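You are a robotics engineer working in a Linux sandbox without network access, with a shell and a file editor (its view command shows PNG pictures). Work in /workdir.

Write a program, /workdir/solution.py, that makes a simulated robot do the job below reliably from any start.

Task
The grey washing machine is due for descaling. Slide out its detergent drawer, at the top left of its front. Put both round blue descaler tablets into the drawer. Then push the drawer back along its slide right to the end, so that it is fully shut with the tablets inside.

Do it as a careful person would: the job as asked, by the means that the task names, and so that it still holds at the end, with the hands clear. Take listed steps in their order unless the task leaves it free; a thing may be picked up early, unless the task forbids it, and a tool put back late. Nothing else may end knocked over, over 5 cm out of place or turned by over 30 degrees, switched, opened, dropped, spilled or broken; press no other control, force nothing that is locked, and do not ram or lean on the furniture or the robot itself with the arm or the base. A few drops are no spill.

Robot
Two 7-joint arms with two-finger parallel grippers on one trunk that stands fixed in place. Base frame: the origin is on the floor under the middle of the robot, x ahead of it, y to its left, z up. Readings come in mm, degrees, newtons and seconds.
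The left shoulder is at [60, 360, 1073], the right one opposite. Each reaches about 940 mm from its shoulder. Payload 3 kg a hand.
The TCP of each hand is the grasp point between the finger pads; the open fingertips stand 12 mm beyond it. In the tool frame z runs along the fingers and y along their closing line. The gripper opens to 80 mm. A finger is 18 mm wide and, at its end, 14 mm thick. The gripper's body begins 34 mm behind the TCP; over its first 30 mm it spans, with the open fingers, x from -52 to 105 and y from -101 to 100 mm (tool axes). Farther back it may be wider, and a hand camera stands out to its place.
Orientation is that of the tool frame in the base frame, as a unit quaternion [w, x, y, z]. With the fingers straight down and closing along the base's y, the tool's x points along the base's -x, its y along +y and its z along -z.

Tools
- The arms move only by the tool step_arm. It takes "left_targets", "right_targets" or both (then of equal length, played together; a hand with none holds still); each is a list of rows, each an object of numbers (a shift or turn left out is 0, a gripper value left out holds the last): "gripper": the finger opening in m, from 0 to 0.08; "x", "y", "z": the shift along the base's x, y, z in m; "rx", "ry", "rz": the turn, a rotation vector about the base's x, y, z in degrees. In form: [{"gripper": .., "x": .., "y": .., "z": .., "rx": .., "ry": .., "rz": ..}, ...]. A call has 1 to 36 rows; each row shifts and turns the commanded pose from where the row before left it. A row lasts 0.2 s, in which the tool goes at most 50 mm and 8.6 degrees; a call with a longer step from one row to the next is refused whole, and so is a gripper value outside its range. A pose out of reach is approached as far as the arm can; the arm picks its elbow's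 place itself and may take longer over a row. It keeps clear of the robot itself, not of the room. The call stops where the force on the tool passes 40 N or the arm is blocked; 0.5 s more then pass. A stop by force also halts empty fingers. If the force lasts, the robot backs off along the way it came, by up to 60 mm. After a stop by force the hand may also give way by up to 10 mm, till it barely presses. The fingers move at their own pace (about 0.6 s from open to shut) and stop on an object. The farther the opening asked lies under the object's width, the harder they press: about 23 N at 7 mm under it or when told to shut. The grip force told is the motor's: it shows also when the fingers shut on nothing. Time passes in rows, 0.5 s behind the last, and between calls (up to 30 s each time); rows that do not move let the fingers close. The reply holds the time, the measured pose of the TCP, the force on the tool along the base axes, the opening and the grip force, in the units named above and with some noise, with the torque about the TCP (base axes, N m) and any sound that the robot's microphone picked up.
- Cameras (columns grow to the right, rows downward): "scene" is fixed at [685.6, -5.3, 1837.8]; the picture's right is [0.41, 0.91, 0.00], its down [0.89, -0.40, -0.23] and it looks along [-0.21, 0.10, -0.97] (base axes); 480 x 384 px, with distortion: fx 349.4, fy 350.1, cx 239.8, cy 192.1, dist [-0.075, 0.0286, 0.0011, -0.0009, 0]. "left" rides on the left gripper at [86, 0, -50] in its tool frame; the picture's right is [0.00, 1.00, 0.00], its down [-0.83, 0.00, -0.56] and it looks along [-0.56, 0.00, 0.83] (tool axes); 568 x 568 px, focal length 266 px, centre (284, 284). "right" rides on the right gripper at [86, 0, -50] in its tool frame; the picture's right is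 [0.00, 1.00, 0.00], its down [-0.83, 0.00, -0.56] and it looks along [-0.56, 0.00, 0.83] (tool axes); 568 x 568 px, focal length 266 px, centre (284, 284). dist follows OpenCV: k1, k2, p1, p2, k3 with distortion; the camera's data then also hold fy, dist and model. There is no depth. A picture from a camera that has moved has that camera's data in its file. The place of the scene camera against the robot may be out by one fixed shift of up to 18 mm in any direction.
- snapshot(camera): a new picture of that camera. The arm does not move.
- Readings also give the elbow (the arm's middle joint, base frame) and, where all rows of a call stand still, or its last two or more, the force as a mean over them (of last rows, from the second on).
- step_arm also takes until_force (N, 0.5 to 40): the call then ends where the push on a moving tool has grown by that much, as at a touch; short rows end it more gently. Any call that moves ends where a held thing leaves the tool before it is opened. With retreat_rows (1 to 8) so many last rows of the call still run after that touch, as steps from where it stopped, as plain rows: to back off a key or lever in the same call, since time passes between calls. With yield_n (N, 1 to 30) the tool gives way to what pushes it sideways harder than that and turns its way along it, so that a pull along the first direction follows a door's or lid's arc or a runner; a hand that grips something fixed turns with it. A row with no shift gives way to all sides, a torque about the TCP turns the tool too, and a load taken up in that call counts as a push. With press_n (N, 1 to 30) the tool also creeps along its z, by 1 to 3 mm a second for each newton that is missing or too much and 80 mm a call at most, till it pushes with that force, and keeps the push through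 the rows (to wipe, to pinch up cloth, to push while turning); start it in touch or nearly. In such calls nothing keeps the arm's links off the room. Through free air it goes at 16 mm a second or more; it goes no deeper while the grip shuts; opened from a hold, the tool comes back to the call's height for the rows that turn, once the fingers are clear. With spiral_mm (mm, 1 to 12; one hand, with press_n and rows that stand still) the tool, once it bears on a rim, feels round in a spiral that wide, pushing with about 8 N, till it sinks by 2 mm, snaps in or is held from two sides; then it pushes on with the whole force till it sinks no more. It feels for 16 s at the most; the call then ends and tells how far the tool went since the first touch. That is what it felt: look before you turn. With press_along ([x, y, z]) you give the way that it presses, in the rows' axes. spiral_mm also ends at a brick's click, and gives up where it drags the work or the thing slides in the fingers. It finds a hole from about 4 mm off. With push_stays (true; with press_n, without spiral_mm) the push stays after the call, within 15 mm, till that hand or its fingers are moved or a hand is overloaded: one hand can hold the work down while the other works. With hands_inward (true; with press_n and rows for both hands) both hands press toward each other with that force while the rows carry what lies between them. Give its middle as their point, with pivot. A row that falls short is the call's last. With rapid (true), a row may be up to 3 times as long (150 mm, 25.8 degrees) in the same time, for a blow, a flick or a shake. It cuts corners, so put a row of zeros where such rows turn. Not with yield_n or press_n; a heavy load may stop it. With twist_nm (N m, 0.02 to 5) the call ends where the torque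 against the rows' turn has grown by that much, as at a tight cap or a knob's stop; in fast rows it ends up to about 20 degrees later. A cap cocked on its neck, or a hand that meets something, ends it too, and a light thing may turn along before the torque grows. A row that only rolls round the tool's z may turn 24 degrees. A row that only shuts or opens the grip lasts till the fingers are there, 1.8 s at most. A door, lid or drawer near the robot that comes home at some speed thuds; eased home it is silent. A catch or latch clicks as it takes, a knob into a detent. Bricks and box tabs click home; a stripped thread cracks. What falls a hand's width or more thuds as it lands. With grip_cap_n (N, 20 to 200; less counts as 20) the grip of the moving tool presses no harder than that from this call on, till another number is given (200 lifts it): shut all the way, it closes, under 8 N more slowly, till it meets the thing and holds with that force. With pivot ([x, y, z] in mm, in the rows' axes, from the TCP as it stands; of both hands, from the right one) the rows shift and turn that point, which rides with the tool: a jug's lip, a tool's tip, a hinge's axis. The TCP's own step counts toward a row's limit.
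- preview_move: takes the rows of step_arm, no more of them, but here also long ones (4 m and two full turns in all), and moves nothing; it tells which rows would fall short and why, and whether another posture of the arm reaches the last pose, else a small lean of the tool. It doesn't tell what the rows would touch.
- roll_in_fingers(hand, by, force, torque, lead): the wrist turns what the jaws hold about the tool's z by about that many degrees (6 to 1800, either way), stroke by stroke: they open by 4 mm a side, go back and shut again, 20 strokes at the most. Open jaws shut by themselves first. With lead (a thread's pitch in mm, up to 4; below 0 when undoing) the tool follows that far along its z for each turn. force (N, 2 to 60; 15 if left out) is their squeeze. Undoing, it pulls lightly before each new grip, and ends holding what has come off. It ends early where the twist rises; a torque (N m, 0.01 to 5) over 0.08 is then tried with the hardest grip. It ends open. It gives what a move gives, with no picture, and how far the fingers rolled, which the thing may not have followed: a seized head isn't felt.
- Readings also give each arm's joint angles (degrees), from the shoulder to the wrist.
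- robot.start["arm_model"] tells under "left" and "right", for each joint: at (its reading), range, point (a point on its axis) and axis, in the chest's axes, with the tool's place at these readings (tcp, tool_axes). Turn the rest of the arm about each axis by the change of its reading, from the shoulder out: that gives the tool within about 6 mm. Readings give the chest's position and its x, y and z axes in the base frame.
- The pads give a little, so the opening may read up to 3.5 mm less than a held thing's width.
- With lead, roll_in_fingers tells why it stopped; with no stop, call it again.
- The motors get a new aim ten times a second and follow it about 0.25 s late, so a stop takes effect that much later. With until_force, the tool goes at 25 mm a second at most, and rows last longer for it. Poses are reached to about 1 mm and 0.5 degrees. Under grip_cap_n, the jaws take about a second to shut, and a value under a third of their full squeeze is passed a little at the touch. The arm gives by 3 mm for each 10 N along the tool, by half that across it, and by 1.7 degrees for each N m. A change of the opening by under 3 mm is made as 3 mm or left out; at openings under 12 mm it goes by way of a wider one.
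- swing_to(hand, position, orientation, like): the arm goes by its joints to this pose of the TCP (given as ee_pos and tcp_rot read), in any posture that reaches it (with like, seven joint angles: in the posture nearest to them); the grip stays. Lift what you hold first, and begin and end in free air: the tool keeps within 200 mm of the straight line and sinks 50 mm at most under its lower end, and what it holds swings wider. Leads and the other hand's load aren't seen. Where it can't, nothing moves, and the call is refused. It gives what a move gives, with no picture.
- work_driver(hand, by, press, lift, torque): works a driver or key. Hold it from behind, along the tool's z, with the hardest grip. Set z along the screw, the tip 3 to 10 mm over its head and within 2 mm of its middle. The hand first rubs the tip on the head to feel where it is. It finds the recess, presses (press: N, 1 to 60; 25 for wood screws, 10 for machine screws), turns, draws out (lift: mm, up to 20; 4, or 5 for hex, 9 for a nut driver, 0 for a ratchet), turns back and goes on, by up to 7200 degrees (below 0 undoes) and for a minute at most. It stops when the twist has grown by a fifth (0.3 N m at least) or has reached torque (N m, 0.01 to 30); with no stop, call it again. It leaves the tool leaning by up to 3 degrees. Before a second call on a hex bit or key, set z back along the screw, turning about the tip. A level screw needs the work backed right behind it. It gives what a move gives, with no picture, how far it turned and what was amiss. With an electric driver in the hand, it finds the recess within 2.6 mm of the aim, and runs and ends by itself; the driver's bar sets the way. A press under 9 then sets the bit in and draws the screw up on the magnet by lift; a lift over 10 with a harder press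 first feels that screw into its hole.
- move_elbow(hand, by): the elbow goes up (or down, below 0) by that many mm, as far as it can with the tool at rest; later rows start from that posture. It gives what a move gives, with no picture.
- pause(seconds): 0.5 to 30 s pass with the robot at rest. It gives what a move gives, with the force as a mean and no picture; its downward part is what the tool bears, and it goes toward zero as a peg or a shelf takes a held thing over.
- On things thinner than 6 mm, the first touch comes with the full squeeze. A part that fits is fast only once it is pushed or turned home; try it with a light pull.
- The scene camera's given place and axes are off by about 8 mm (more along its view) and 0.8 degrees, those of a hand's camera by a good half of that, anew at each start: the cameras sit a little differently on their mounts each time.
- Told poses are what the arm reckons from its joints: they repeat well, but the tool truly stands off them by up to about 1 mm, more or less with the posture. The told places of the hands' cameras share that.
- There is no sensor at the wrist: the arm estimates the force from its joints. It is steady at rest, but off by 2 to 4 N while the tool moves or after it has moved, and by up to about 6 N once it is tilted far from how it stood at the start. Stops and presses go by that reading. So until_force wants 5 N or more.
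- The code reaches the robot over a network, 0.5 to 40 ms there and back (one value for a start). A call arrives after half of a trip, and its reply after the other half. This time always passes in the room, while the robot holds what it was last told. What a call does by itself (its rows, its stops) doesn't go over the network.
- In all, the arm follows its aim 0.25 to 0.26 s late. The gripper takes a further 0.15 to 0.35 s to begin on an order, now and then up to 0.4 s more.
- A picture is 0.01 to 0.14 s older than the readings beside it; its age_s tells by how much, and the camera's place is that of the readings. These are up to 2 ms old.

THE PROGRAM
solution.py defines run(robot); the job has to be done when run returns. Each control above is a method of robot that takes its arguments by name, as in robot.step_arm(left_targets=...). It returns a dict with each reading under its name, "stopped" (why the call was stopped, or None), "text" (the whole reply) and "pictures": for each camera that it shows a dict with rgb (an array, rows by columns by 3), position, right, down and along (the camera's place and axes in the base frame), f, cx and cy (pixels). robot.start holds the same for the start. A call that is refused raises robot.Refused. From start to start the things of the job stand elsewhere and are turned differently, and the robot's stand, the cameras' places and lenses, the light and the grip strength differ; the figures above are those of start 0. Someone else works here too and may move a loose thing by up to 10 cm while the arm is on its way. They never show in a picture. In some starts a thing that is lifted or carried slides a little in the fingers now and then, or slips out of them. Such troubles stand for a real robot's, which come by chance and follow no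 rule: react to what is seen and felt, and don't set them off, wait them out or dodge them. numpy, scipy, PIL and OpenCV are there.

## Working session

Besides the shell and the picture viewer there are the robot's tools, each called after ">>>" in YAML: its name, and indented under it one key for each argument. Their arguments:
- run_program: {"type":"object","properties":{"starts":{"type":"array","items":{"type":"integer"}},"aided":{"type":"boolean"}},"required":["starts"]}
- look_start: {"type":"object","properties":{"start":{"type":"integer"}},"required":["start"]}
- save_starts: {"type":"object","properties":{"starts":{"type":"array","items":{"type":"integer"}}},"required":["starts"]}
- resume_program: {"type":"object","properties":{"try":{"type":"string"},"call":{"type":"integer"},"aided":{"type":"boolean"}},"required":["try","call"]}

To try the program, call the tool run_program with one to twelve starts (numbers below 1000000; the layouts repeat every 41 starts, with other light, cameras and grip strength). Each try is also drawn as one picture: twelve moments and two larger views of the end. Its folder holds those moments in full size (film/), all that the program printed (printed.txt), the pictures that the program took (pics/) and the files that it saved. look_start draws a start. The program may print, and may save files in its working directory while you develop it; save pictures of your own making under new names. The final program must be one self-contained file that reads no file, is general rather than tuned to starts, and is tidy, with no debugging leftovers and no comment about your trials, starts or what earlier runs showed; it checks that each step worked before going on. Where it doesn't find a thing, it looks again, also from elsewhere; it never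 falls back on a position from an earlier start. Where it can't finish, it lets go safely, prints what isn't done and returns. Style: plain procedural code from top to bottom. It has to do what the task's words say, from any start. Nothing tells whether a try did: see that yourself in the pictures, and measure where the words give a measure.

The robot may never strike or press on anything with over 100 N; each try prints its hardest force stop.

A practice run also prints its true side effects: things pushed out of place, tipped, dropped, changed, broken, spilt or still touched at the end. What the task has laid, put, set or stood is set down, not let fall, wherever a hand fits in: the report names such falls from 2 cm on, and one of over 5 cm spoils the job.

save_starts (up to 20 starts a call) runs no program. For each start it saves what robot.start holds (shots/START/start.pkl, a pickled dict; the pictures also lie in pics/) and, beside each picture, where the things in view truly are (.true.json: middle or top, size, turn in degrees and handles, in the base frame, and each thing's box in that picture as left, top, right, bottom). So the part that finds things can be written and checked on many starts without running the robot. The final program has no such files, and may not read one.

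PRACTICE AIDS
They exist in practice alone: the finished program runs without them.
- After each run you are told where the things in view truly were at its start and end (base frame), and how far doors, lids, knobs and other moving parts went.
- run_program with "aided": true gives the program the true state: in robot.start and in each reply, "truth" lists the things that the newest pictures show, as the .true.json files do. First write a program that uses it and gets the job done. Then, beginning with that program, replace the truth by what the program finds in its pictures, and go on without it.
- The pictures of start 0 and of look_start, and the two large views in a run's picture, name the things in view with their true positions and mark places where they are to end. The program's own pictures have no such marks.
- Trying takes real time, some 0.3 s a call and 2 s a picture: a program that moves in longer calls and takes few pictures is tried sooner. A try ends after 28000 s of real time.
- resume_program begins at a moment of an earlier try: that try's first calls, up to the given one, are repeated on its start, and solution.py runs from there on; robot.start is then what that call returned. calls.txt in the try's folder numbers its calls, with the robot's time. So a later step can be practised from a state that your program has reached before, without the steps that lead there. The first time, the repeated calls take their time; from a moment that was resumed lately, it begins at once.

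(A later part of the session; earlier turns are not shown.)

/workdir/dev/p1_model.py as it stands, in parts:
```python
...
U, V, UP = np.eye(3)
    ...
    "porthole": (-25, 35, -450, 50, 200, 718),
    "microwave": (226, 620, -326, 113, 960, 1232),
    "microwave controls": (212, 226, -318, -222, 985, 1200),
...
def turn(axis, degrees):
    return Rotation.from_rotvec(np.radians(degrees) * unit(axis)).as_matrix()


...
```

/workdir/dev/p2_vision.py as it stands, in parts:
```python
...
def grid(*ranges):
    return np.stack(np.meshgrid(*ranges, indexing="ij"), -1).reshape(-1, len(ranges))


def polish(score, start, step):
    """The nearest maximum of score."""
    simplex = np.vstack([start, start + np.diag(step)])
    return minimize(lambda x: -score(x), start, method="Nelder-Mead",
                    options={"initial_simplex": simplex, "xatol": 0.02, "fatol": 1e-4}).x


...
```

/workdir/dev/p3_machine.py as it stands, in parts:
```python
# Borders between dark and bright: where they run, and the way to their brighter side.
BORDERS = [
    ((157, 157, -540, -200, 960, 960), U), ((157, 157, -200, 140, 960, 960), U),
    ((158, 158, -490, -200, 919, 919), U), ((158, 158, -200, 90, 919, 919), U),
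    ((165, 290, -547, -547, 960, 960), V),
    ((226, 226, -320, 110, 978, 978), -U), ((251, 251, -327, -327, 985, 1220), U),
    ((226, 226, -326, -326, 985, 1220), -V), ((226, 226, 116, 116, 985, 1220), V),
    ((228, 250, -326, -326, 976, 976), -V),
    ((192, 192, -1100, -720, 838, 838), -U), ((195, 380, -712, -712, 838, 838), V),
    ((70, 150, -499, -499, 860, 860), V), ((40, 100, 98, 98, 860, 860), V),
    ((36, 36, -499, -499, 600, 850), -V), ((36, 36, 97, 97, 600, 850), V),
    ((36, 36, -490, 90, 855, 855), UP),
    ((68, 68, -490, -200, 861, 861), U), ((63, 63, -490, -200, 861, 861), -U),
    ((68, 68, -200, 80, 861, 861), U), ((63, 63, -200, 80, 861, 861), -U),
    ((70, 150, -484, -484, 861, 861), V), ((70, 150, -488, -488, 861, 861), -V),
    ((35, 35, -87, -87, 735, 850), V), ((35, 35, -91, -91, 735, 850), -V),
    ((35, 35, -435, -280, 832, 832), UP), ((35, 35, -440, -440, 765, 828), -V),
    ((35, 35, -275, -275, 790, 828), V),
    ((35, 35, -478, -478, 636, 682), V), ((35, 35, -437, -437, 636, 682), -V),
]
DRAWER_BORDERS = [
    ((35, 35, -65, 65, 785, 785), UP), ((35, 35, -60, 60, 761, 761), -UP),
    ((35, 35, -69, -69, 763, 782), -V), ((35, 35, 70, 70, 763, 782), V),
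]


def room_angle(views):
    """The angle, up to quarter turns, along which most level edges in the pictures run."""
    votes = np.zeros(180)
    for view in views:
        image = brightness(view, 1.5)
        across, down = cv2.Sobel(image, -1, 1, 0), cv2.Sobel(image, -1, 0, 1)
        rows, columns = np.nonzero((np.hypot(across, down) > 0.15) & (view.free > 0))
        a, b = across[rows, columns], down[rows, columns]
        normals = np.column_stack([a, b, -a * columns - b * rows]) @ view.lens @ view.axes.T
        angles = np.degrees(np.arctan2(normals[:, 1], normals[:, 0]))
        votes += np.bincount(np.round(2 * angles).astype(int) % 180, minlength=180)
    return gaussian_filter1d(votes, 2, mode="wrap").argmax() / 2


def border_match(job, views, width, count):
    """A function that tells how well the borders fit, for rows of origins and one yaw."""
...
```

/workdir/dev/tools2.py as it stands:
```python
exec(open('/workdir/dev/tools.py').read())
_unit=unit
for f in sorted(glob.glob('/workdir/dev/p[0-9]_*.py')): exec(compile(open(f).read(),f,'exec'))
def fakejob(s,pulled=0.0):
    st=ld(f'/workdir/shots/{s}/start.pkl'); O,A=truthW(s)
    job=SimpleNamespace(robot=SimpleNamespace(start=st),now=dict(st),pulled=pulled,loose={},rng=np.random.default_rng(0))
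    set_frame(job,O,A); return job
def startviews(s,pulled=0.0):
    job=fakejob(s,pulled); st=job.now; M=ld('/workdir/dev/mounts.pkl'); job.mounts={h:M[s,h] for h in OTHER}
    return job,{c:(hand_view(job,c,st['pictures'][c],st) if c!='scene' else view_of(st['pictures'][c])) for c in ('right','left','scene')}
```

```bash
cd /workdir; python - <<'E'
s=open('dev/p3_machine.py').read()
a=s.index("BORDERS = ["); b=s.index("def room_angle")
s=s[:a]+'''BORDERS = [
    ((156, 156, -540, -200, 957, 957), U), ((156, 156, -200, 140, 957, 957), U),
    ((158, 158, -490, -200, 918, 918), U), ((158, 158, -200, 90, 918, 918), U),
    ((165, 290, -549, -549, 956, 956), V),
    ((226, 226, -320, 110, 978, 978), -U), ((227, 227, 119, 119, 985, 1220), V),
    ((251, 251, -328, -328, 985, 1100), U), ((251, 251, -328, -328, 1100, 1220), U),
    ((228, 250, -328, -328, 974, 974), -V),
    ((193, 193, -1100, -720, 838, 838), -U), ((195, 380, -712, -712, 838, 838), V),
    ((70, 150, -499, -499, 859, 859), V), ((40, 100, 94, 94, 861, 861), V),
    ((35, 35, -490, 90, 855, 855), UP),
    ((69, 69, -490, -200, 860, 860), U), ((61, 61, -490, -200, 860, 860), -U),
    ((69, 69, -200, 80, 860, 860), U), ((61, 61, -200, 80, 860, 860), -U),
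    ((70, 150, -483, -483, 860, 860), V), ((70, 150, -489, -489, 860, 860), -V),
    ((35, 35, -84, -84, 735, 850), V), ((35, 35, -94, -94, 735, 850), -V),
    ((35, 35, -435, -280, 832, 832), UP), ((35, 35, -440, -440, 765, 828), -V),
    ((35, 35, -275, -275, 790, 828), V),
    ((36, 36, -478, -478, 636, 682), V), ((36, 36, -436, -436, 636, 682), -V),
]
DRAWER_BORDERS = [
    ((35, 35, -65, 65, 785, 785), UP), ((35, 35, -60, 60, 761, 761), -UP),
    ((35, 35, -70, -70, 763, 782), -V), ((35, 35, 70, 70, 763, 782), V),
]


'''+s[b:]
s+='''def best_origin(match, around, yaw, reach, step):
    """The best origin on a grid along the machine's axes, its score, and its lead over others."""
    shifts = grid(*(np.arange(-side, side + 1, step) for side in reach), [0.0])
    origins = around + shifts @ turn(UP, yaw).T
    scores = np.concatenate([match(origins[i:i + 500], yaw) for i in range(0, len(origins), 500)])
    best = scores.argmax()
    rivals = scores[np.linalg.norm(origins - origins[best], axis=1) > 25]
    return origins[best], scores[best], scores[best] - rivals.max(initial=0)


def settle_frame(job, views, origin, yaw, reach):
    """Fit the machine's frame closely to hand cameras' pictures; tell how well and how clearly."""
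    match = border_match(job, views, 2.5, 10)
    origin, score, lead = max((best_origin(match, origin, yaw, reach, 2.5)), key=None) if False else best_origin(match, origin, yaw, reach, 2.5)
    return origin, score, lead
'''
open('dev/p3_machine.py','w').write(s)
E
sed -i 's/"microwave": (226, 620, -326, 113/"microwave": (226, 620, -328, 115/' dev/p1_model.py
cat > dev/t13.py <<'E'
exec(open('dev/tools2.py').read())
np.set_printoptions(precision=1)
E=[]
for s in range(41):
    job,V3=startviews(s); vs=list(V3.values()); t0=time.time()
    ty=np.degrees(np.arctan2(job.axes[1,0],job.axes[0,0]))
    a=room_angle(vs); err=lambda x:job.axes[:2,:2].T@(x[:2]-job.origin[:2])
    m=border_match(job,vs,9,3)
    (o,sc,lead),yaw=max(((best_origin(m,np.zeros(3)+turn(UP,y)@(600,0,0),y,(500,1200),12),y) for y in (a-90,a)),key=lambda r:r[0][1])
    m=border_match(job,vs[:2],2.5,10)
    x,sc2,lead2=best_origin(m,o,yaw,(25,100),2.5)
    c=turn(UP,yaw)@(100,-300,0)
    f=lambda e:(x+[e[0],e[1],0]+c-turn(UP,e[2])@c,yaw+e[2])
    e=polish(lambda e:m(*f(e))[0],np.zeros(3),[2,2,0.4]); x2,y2=f(e)
    E.append([*err(x2),y2-ty,*err(x),yaw-ty])
    print(s,err(o),round(sc,2),round(lead,2),'| mid',err(x),round(sc2,2),round(lead2,2),'| fine',err(x2),round(y2-ty,2),m(x2,y2)[0].round(2),round(time.time()-t0,1))
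print(np.mean(E,0),np.std(E,0).round(2).tolist())
E
time python dev/t13.py
```

```text
0 [-0.7 -0.4] 0.72 0.35 | mid [-3.2 -0.4] 0.57 0.23 | fine [-5.3 -1. ] 0.26 0.69 2.1
1 [-13.7  -1.6] 0.69 0.39 | mid [1.3 0.9] 0.43 0.18 | fine [ 1.8 -0.1] -0.03 0.44 1.7
2 [-4.  4.] 0.99 0.53 | mid [-4.   1.5] 0.86 0.36 | fine [-4.7  1.8] 0.11 0.87 1.7
3 [-1.7 -0.1] 0.7 0.28 | mid [ 0.8 -0.1] 0.61 0.22 | fine [1.8 0.3] -0.1 0.62 1.7
4 [4.  8.3] 0.7 0.28 | mid [1.5 0.8] 0.64 0.3 | fine [ 1.3 -0.6] -0.13 0.68 1.8
5 [-1.7 -1.6] 0.69 0.09 | mid [0.8 0.9] 0.63 0.27 | fine [2.1 0.8] -0.02 0.66 1.8
6 [-0.2 -0.1] 0.64 0.07 | mid [-0.2 -2.6] 0.68 0.33 | fine [ 0.5 -2.4] -0.14 0.68 1.9
7 [5.8 6.2] 0.52 0.11 | mid [-1.7 -1.4] 0.56 0.25 | fine [ 1.  -0.8] 0.01 0.62 1.9
8 [ 4.6 -2.5] 0.82 0.43 | mid [4.7 0. ] 0.85 0.4 | fine [ 2.7 -1.3] -0.2 0.89 1.8
9 [-4.9  2. ] 0.79 0.44 | mid [-2.4  2. ] 0.7 0.29 | fine [-0.9  2.3] 0.25 0.71 1.8
10 [ 0.5 -8.2] 0.66 0.24 | mid [-4.5 -3.2] 0.44 0.23 | fine [-5.6 -3.6] 0.81 0.49 1.8
11 [-2.4  9.9] 0.82 0.48 | mid [-2.4  2.4] 0.9 0.48 | fine [-4.1  0.9] 0.29 0.93 1.8
12 [-4.9  2. ] 0.61 0.27 | mid [-2.3 -3. ] 0.7 0.29 | fine [-1.7 -1.6] 0.17 0.73 1.8
13 [-0.2 -0.1] 0.82 0.29 | mid [-0.2 -2.6] 0.55 0.16 | fine [-0.6 -3. ] 0.13 0.55 1.8
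14 [-1.7  6. ] 0.94 0.51 | mid [0.8 1. ] 0.8 0.42 | fine [0.3 1.3] 0.09 0.81 1.8
15 [-1.7 -0.1] 0.62 0.37 | mid [-1.7 -2.6] 0.79 0.39 | fine [-1.4 -1.7] 0.01 0.81 1.8
16 [0.5 3.8] 0.84 0.33 | mid [ 0.5 -3.7] 0.78 0.36 | fine [ 1.5 -1.6] -0.34 0.83 1.8
17 [-1.7 47.9] 0.63 0.08 | mid [3.3 0.4] 0.66 0.28 | fine [2.6 0.1] -0.02 0.67 1.7
18 [-6.2  6.1] 0.83 0.3 | mid [-3.6 -3.9] 0.55 0.18 | fine [-1.9 -2.9] 0.33 0.57 1.9
19 [ 0.5 -3.8] 0.69 0.23 | mid [-2.  -1.3] 0.68 0.29 | fine [-3.  -1.5] 0.3 0.7 2.0
20 [1.2 3.9] 1.07 0.47 | mid [-1.2 -1.2] 0.77 0.45 | fine [ 1.  -0.2] -0.21 0.86 2.0
21 [-2.4 -2.1] 0.82 0.51 | mid [-2.4 -2.1] 0.71 0.42 | fine [-5.1 -2. ] 0.33 0.74 2.0
22 [-1.7 -1.6] 0.7 0.26 | mid [ 0.8 -1.6] 0.64 0.28 | fine [ 3.1 -1.1] -0.47 0.7 1.9
23 [0.5 3.8] 0.75 0.3 | mid [0.5 1.3] 0.88 0.41 | fine [-1.5  0.2] 0.36 0.91 1.9
24 [0.5 3.8] 0.66 0.3 | mid [0.5 1.3] 0.5 0.16 | fine [2.3 2.8] -0.15 0.55 1.9
25 [-1.7 10.4] 0.52 0.18 | mid [0.8 2.9] 0.62 0.22 | fine [-0.6  2.2] 0.26 0.64 1.9
26 [-1.7 -1.6] 0.6 0.34 | mid [ 0.8 -1.6] 0.56 0.28 | fine [ 0.5 -0.9] 0.03 0.57 1.9
27 [ 4.8 -6.2] 0.95 0.45 | mid [4.8 1.3] 0.75 0.39 | fine [6.8 1. ] -0.78 0.78 2.0
28 [10.3 -0.1] 0.68 0.16 | mid [2.8 2.4] 0.65 0.27 | fine [2.8 2.7] -0.08 0.65 1.8
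29 [6.6 2.1] 0.8 0.44 | mid [ 4.1 -0.4] 0.77 0.4 | fine [5.6 1.4] -0.23 0.8 1.8
30 [ 3.9 -3.7] 0.42 0.01 | mid [1.5 1.3] 0.49 0.1 | fine [1.9 0.3] -0.33 0.52 1.8
31 [-0.2  0.1] 1.05 0.43 | mid [-0.2  2.6] 0.95 0.51 | fine [0.9 1.9] 0.02 0.97 1.8
32 [-2.  2.] 0.97 0.39 | mid [0.5 2. ] 0.86 0.38 | fine [0.7 0.8] 0.17 0.9 1.8
33 [-1.7  1.6] 0.94 0.39 | mid [0.8 1.6] 0.66 0.33 | fine [2.4 1. ] -0.17 0.71 1.8
34 [ 0.5 -2.3] 0.69 0.37 | mid [0.5 0.2] 0.76 0.39 | fine [ 0.6 -0.9] 0.12 0.78 1.9
35 [1.2 3.9] 0.85 0.43 | mid [-3.7  1.3] 0.55 0.27 | fine [-4.3  0.5] 0.54 0.55 1.9
36 [0.5 2.1] 0.63 0.1 | mid [ 3.  -0.4] 0.47 0.12 | fine [ 4.8 -1. ] -0.32 0.5 1.9
37 [-0.2 -0.1] 0.5 0.1 | mid [-0.2 -0.1] 0.63 0.22 | fine [ 0.2 -1.1] -0.13 0.65 1.9
38 [-4.4  3.5] 0.74 0.22 | mid [-4.4 -1.5] 0.81 0.35 | fine [-2.5 -0.3] 0.1 0.85 1.8
39 [0.5 3.8] 0.81 0.52 | mid [0.5 1.3] 0.79 0.34 | fine [-1.1  1.9] 0.19 0.84 1.9
40 [-0.2 -0.1] 0.98 0.45 | mid [-0.2 -0.1] 0.83 0.37 | fine [-0.3 -1.1] 0.03 0.84 1.9
[ 0.1 -0.2  0.  -0.1 -0.1  0. ] [2.86, 1.58, 0.28, 2.35, 1.84, 0.27]
real	1m16.368s
user	1m20.570s
sys	0m1.156s
```

```bash
cd /workdir; cat dev/e4.py; python - <<'E'
import pickle
st=pickle.load(open('shots/5/start.pkl','rb'))
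print(st['arm_model']['left']['range'],st['arm_model']['right']['range']); print([k for k in st]); print(st['text'][:1500])
E
cat runs/007_start5/printed.txt | cut -c1-260 | head -40
```

```text
def run(robot):
    b=Bot(robot)
    O,A=washer_truth(robot.start); W=lambda *p:O+A@np.array(p,float)
    show=b.show; b.show=lambda *a:None
    def here(h): return A.T@(b.pose(h)[0]-O)
    def probe(h,tag,p,R,d,n,step=2):
        b.move(h,W(*p),A@R); show(h)
        r=b.move(h,W(*(np.array(p)+np.array(d)*n)),A@R,step=step,until_force=6)
        print(tag,here(h),'stop' if r['stopped'] else 'free',A.T@r[h+'_contact_force'])
        b.move(h,W(*p),A@R)
    X=frame([0,0,-1],[-1,0,0]); Y=frame([0,0,-1],[0,-1,0])
    b.move('left',[380,200,1100],X,grip=40)
    b.move('right',[420,-250,1250],X); b.move('right',[420,-250,1250],Y)
    b.move('right',[400,-50,1190],frame([0,.83,-.56],[0,-.56,-.83])); show('right')
    for i,ang in enumerate((0,45,90,-45,-90)):
        R=Rot.from_euler('z',ang,degrees=True).as_matrix()@X
        if ang==-45: b.move('left',[400,200,1100],X)
        b.move('left',[400,200,1100],R); b.snap('right',f'h{i}')
    b.move('right',[420,-250,1250],Y)
    b.move('left',[400,200,1100],X,grip=0); b.grip('left',0); b.grip('right',0)
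    T=frame([0,1,-1],[0,-1,-1])
    b.move('left',W(-50,-50,1100),Y)
    for uu in (50,-50,-100,-150,-200,-250):
        probe('left',f'wall {uu}',(uu,70,1050),T,(0,1,0),140,3)
    b.move('left',W(-100,-50,1100),Y)
    b.move('right',W(100,-450,1100),Y)
    T=frame([0,1,-1],[0,-1,-1])
    probe('right','mw side',(240,-360,1100),T,(0,1,0),50)
    b.move('right',W(100,-450,1100),Y)
    probe('right','shelf edge',(120,-450,950),frame([1,0,-3],[-1,0,0]),(1,0,0),50)
    probe('right','shelf top',(190,-430,1000),X,(0,0,-1),40,1)
[[-164.0, 164.0], [-99.0, 99.0], [-164.0, 164.0], [6.0, 174.0], [-164.0, 164.0], [-33.0, 179.0], [-209.0, 119.0]] [[-164.0, 164.0], [-99.0, 99.0], [-164.0, 164.0], [6.0, 174.0], [-164.0, 164.0], [-33.0, 179.0], [-209.0, 119.0]]
['stopped', 'text', 'time_s', 'left_ee_pos', 'left_tcp_rot', 'left_contact_force', 'left_torque', 'left_finger_gap', 'left_grip_force', 'left_joint angles', 'left_elbow', 'right_ee_pos', 'right_tcp_rot', 'right_contact_force', 'right_torque', 'right_finger_gap', 'right_grip_force', 'right_joint angles', 'right_elbow', 'chest position', 'chest axes', 'pictures', 'arm_model']
time_s: 0.0
left_ee_pos: [590.7, 82.8, 1241.8]
left_tcp_rot: [0.0, 0.0, 1.0, 0.0]
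left_contact_force: [0.0, 0.0, 0.0]
left_torque: [0.0, 0.0, 0.0]
left_finger_gap: 80.1
left_grip_force: 0.1
left_joint angles: [22.6, 7.9, 5.5, 83.5, -0.7, 88.7, 28.0]
left_elbow: [171.9, 304.8, 1375.0]
right_ee_pos: [468.3, -336.0, 1160.2]
right_tcp_rot: [0.001, 0.0, 1.0, 0.0]
right_contact_force: [0.0, 0.0, 0.0]
right_torque: [0.0, 0.0, 0.0]
right_finger_gap: 80.1
right_grip_force: 0.1
right_joint angles: [1.5, -27.3, 1.6, 133.0, 0.7, 74.2, 2.7]
right_elbow: [-12.1, -360.1, 1392.0]
chest position: [-0.0, -0.1, 1073.1]
chest axes: [[1.0, 0.0002, 0.0], [-0.0002, 1.0, 0.0], [0.0, 0.0, 1.0]]
machine top over drawer [ 50.3 -19.9 875.4] stop [-1.2 -1.3  3. ] [ 19.8 -24.1  -3.9]
machine top [ 58.7 -17.7 888.2] stop [-3.5  0.1  0.6] [ 28.1 -10.5  -7. ]
machine front y-side [ 14.8 -19.6 850.4] stop [-2.5 -1.   0.1] [17.1 -5.6 -9.9]
front top [-122.1  -19.4  848.5] stop [-1.7 -1.   1.6] [ 35.5 -32.5 -14.7]
front inner y-side [-100.6  -19.4  830.9] stop [ 2.4 -2.  -0.1] [  4.3 -43.8   1.2]
side wall top [-40.1 -67.1 803.9] stop [-1.1 -0.8  1.9] [-17.   -4.3 -12. ]
down cam to front u=-30 [-29.7  -9.2 786.4] stop [ 0.2 -1.3  1.6] [-22.6  21.2 -23.1]
down cam to front u=-20 [-20.6  -8.7 786.7] stop [-0.6 -1.6  0.4] [-29.  -12.   -0.1]
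down cam to front u=-10 [-10.   -9.9 817.8] stop [-0.4 -0.4  2.5] [ -7.2  -2.8 -19. ]
down cam to machine u=-50 [-49.9  -9.9 813.7] stop [-2.8  0.6  1.7] [  1.5  24.1 -23.9]
down cam to machine u=-60 [-59.7  -9.9 813.7] stop [-0.7  0.6  1.4] [ 14.9   4.9 -26. ]
down cam to machine u=-70 [-71.1  -9.4 799.3] stop [-2.9  0.1  2.3] [ 12.9  39.5 -21.1]
down cam to machine u=-80 [-79.3  -9.2 790.4] stop [ 0.5 -0.4  0.9] [  8.4  -0.1 -24. ]
```

```bash
cd /workdir; cat runs/006_start5/printed.txt | cut -c1-260 | head -50; cat runs/006_start5/calls.txt | cut -c1-160 | head -50
```

```text
move left t 2.1 p [488.9, 119.4, 1049.7] F [-1.0, 0.3, 0.8] gap 80.1 0.1 q [23.2, -8.2, 6.0, 131.2, 1.1, 56.9, -16.6] stop None
[[ 26.5  12.2  -3.2 139.8 148.2  40.1 -73.5]] [ True]
time_s: 6.4
left_ee_pos: [552.1, 111.8, 900.0]
left_tcp_rot: [0.204, -0.322, 0.78, -0.496]
left_contact_force: [-3.7, -0.5, -0.4]
left_torque: [0.04, -0.45, -0.3]
left_finger_gap: 80.1
left_grip_force: 0.1
left_joint angles: [22.8, 12.2, 0.4, 139.8, 147.9, 39.7, -74.1]
left_elbow: [196.2, 303.1, 1364.1]
right_ee_pos: [468.2, -336.0, 1160.2]
right_tcp_rot: [0.001, 0.0, 1.0, 0.0]
right_contact_force: [-0.3, 0.0, -0.6]
right_torque: [0.11, -0.1, -0.09]
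right_finger_gap: 80.1
right_grip_force: 0.1
right_joint angles: [1.5, -27.3, 1.6, 133.0, 0.7, 74.2, 2.7]
right_elbow: [-12.1, -360.1, 1392.0]
chest position: [-0.1, -0.1, 1073.1]
chest axes: [[1.0, 0.0, 0.0001], [0.0, 1.0, 0.0], [-0.0001, 0.0, 1.0]]
move left t 8.0 p [650.3, 99.2, 812.6] F [-3.9, -0.1, -0.3] gap 80.1 0.1 q [24.3, 35.4, -4.2, 118.4, 145.5, 43.0, -71.5] stop None
move left t 9.5 p [681.6, 66.8, 790.3] F [-4.0, -0.1, -0.9] gap 40.0 0.0 q [25.8, 43.0, -3.6, 108.2, 147.0, 40.6, -70.8] stop None
move left t 11.2 p [700.5, 48.1, 777.2] F [-4.3, 0.3, -0.6] gap 40.0 0.1 q [26.8, 47.6, -3.4, 101.2, 146.9, 37.7, -69.6] stop None
grip left t 12.6 p [700.6, 47.8, 777.8] F [-4.0, 0.2, 1.1] gap 9.8 40.0 q [26.7, 47.6, -3.3, 101.2, 146.9, 37.7, -69.4] stop None
move left t 13.4 p [700.5, 48.0, 777.8] F [6.6, -7.6, -0.7] gap 9.8 39.5 q [26.7, 47.5, -3.3, 101.4, 147.0, 37.9, -69.4] stop None
[0.2]
move left t 14.3 p [690.4, 58.2, 777.9] F [-5.0, -2.5, -0.4] gap 9.8 40.0 q [26.2, 45.9, -3.5, 104.5, 147.0, 39.4, -70.3] stop None
[14.6]
move left t 15.1 p [687.2, 61.1, 777.8] F [-5.0, -2.9, -0.6] gap 9.8 40.6 q [26.1, 45.5, -3.5, 105.5, 147.0, 39.9, -70.5] stop None
[19.0]
move left t 16.2 p [671.7, 76.8, 777.9] F [-6.3, -3.0, -1.3] gap 9.8 40.4 q [25.3, 43.2, -3.8, 110.2, 146.8, 42.3, -71.7] stop None
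[41.0]
move left t 17.8 p [644.1, 104.3, 777.8] F [-6.2, -4.4, -0.6] gap 9.8 39.7 q [23.9, 39.5, -4.4, 117.8, 146.3, 46.3, -73.6] stop None
[79.8]
move left t 19.3 p [615.7, 132.7, 778.0] F [-7.3, -4.5, -0.8] gap 9.8 40.0 q [22.4, 36.2, -5.2, 125.3, 146.0, 50.8, -75.8] stop None
[120.0]
move left t 20.6 p [595.1, 153.4, 777.9] F [-7.3, -4.6, 0.6] gap 9.5 40.1 q [21.2, 34.1, -5.9, 130.3, 145.2, 53.6, -77.1] stop None
[149.0]
move left t 21.6 p [587.9, 160.8, 778.1] F [-8.2, -6.0, -1.8] gap 9.5 39.3 q [21.0, 33.2, -6.3, 131.8, 144.5, 53.7, -77.3] stop None
[159.6]
move left t 22.7 p [584.6, 164.0, 778.2] F [-3.4, -0.9, -0.5] gap 9.5 39.0 q [20.7, 32.9, -6.4, 132.6, 144.4, 54.2, -77.4] stop stopped in row 1 (left hand): the force on the tool changed by as much as was asked; the commanded pose now lies on the row's line, 
grip left t 23.8 p [584.6, 164.0, 778.1] F [-4.3, 0.4, -1.5] gap 39.5 0.1 q [20.7, 32.9, -6.4, 132.6, 144.4, 54.2, -77.4] stop None
move left t 24.9 p [552.5, 196.3, 799.4] F [-3.9, 0.8, -0.5] gap 39.5 0.1 q [18.8, 26.3, -8.0, 140.9, 140.9, 56.4, -78.0] stop None
move left t 26.4 p [474.3, 132.7, 899.2] F [-4.0, 0.6, -1.4] gap 39.5 0.0 q [26.0, 2.4, -1.6, 154.4, 152.6, 43.9, -78.7] stop None
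move right t 28.6 p [382.1, -199.4, 1050.2] F [0.5, -0.4, 1.5] gap 80.1 0.1 q [2.2, -35.2, 23.2, 153.0, 15.0, 60.7, 59.1] stop None
move right t 31.7 p [489.1, -93.0, 999.1] F [-1.6, -0.3, 1.1] gap 80.1 0.1 q [11.8, -1.9, 20.1, 132.0, 0.7, 50.3, -13.6] stop None
move right t 33.3 p [580.7, -1.3, 960.8] F [-0.8, 1.2, 0.2] gap 80.1 0.0 q [16.5, 22.2, 19.7, 106.7, -9.4, 52.5, -4.5] stop None
move right t 34.7 p [630.3, 76.6, 900.2] F [-0.4, 0.2, 1.3] gap 80.1 0.1 q [24.0, 42.0, 17.3, 84.2, -14.0, 55.9, -0.1] stop None
1 2.1 s step_arm
2 2.2 s snapshot
3 6.4 s swing_to
4 6.4 s snapshot
5 8.0 s step_arm
6 8.0 s snapshot
7 9.5 s step_arm
8 9.5 s snapshot
9 11.2 s step_arm
10 11.3 s snapshot
11 12.6 s step_arm
12 12.7 s snapshot
13 13.4 s step_arm
14 14.3 s step_arm
15 15.1 s step_arm
16 16.2 s step_arm
17 17.8 s step_arm
18 19.3 s step_arm
19 20.6 s step_arm
20 21.6 s step_arm
21 21.6 s snapshot
22 22.7 s step_arm
23 23.8 s step_arm
24 24.9 s step_arm
25 24.9 s snapshot
26 26.4 s step_arm
27 26.5 s snapshot
28 28.6 s step_arm
29 31.7 s step_arm
30 31.8 s snapshot
31 33.3 s step_arm
32 33.3 s snapshot
33 34.7 s step_arm
34 34.7 s snapshot
35 34.8 s snapshot
36 34.8 s snapshot
```

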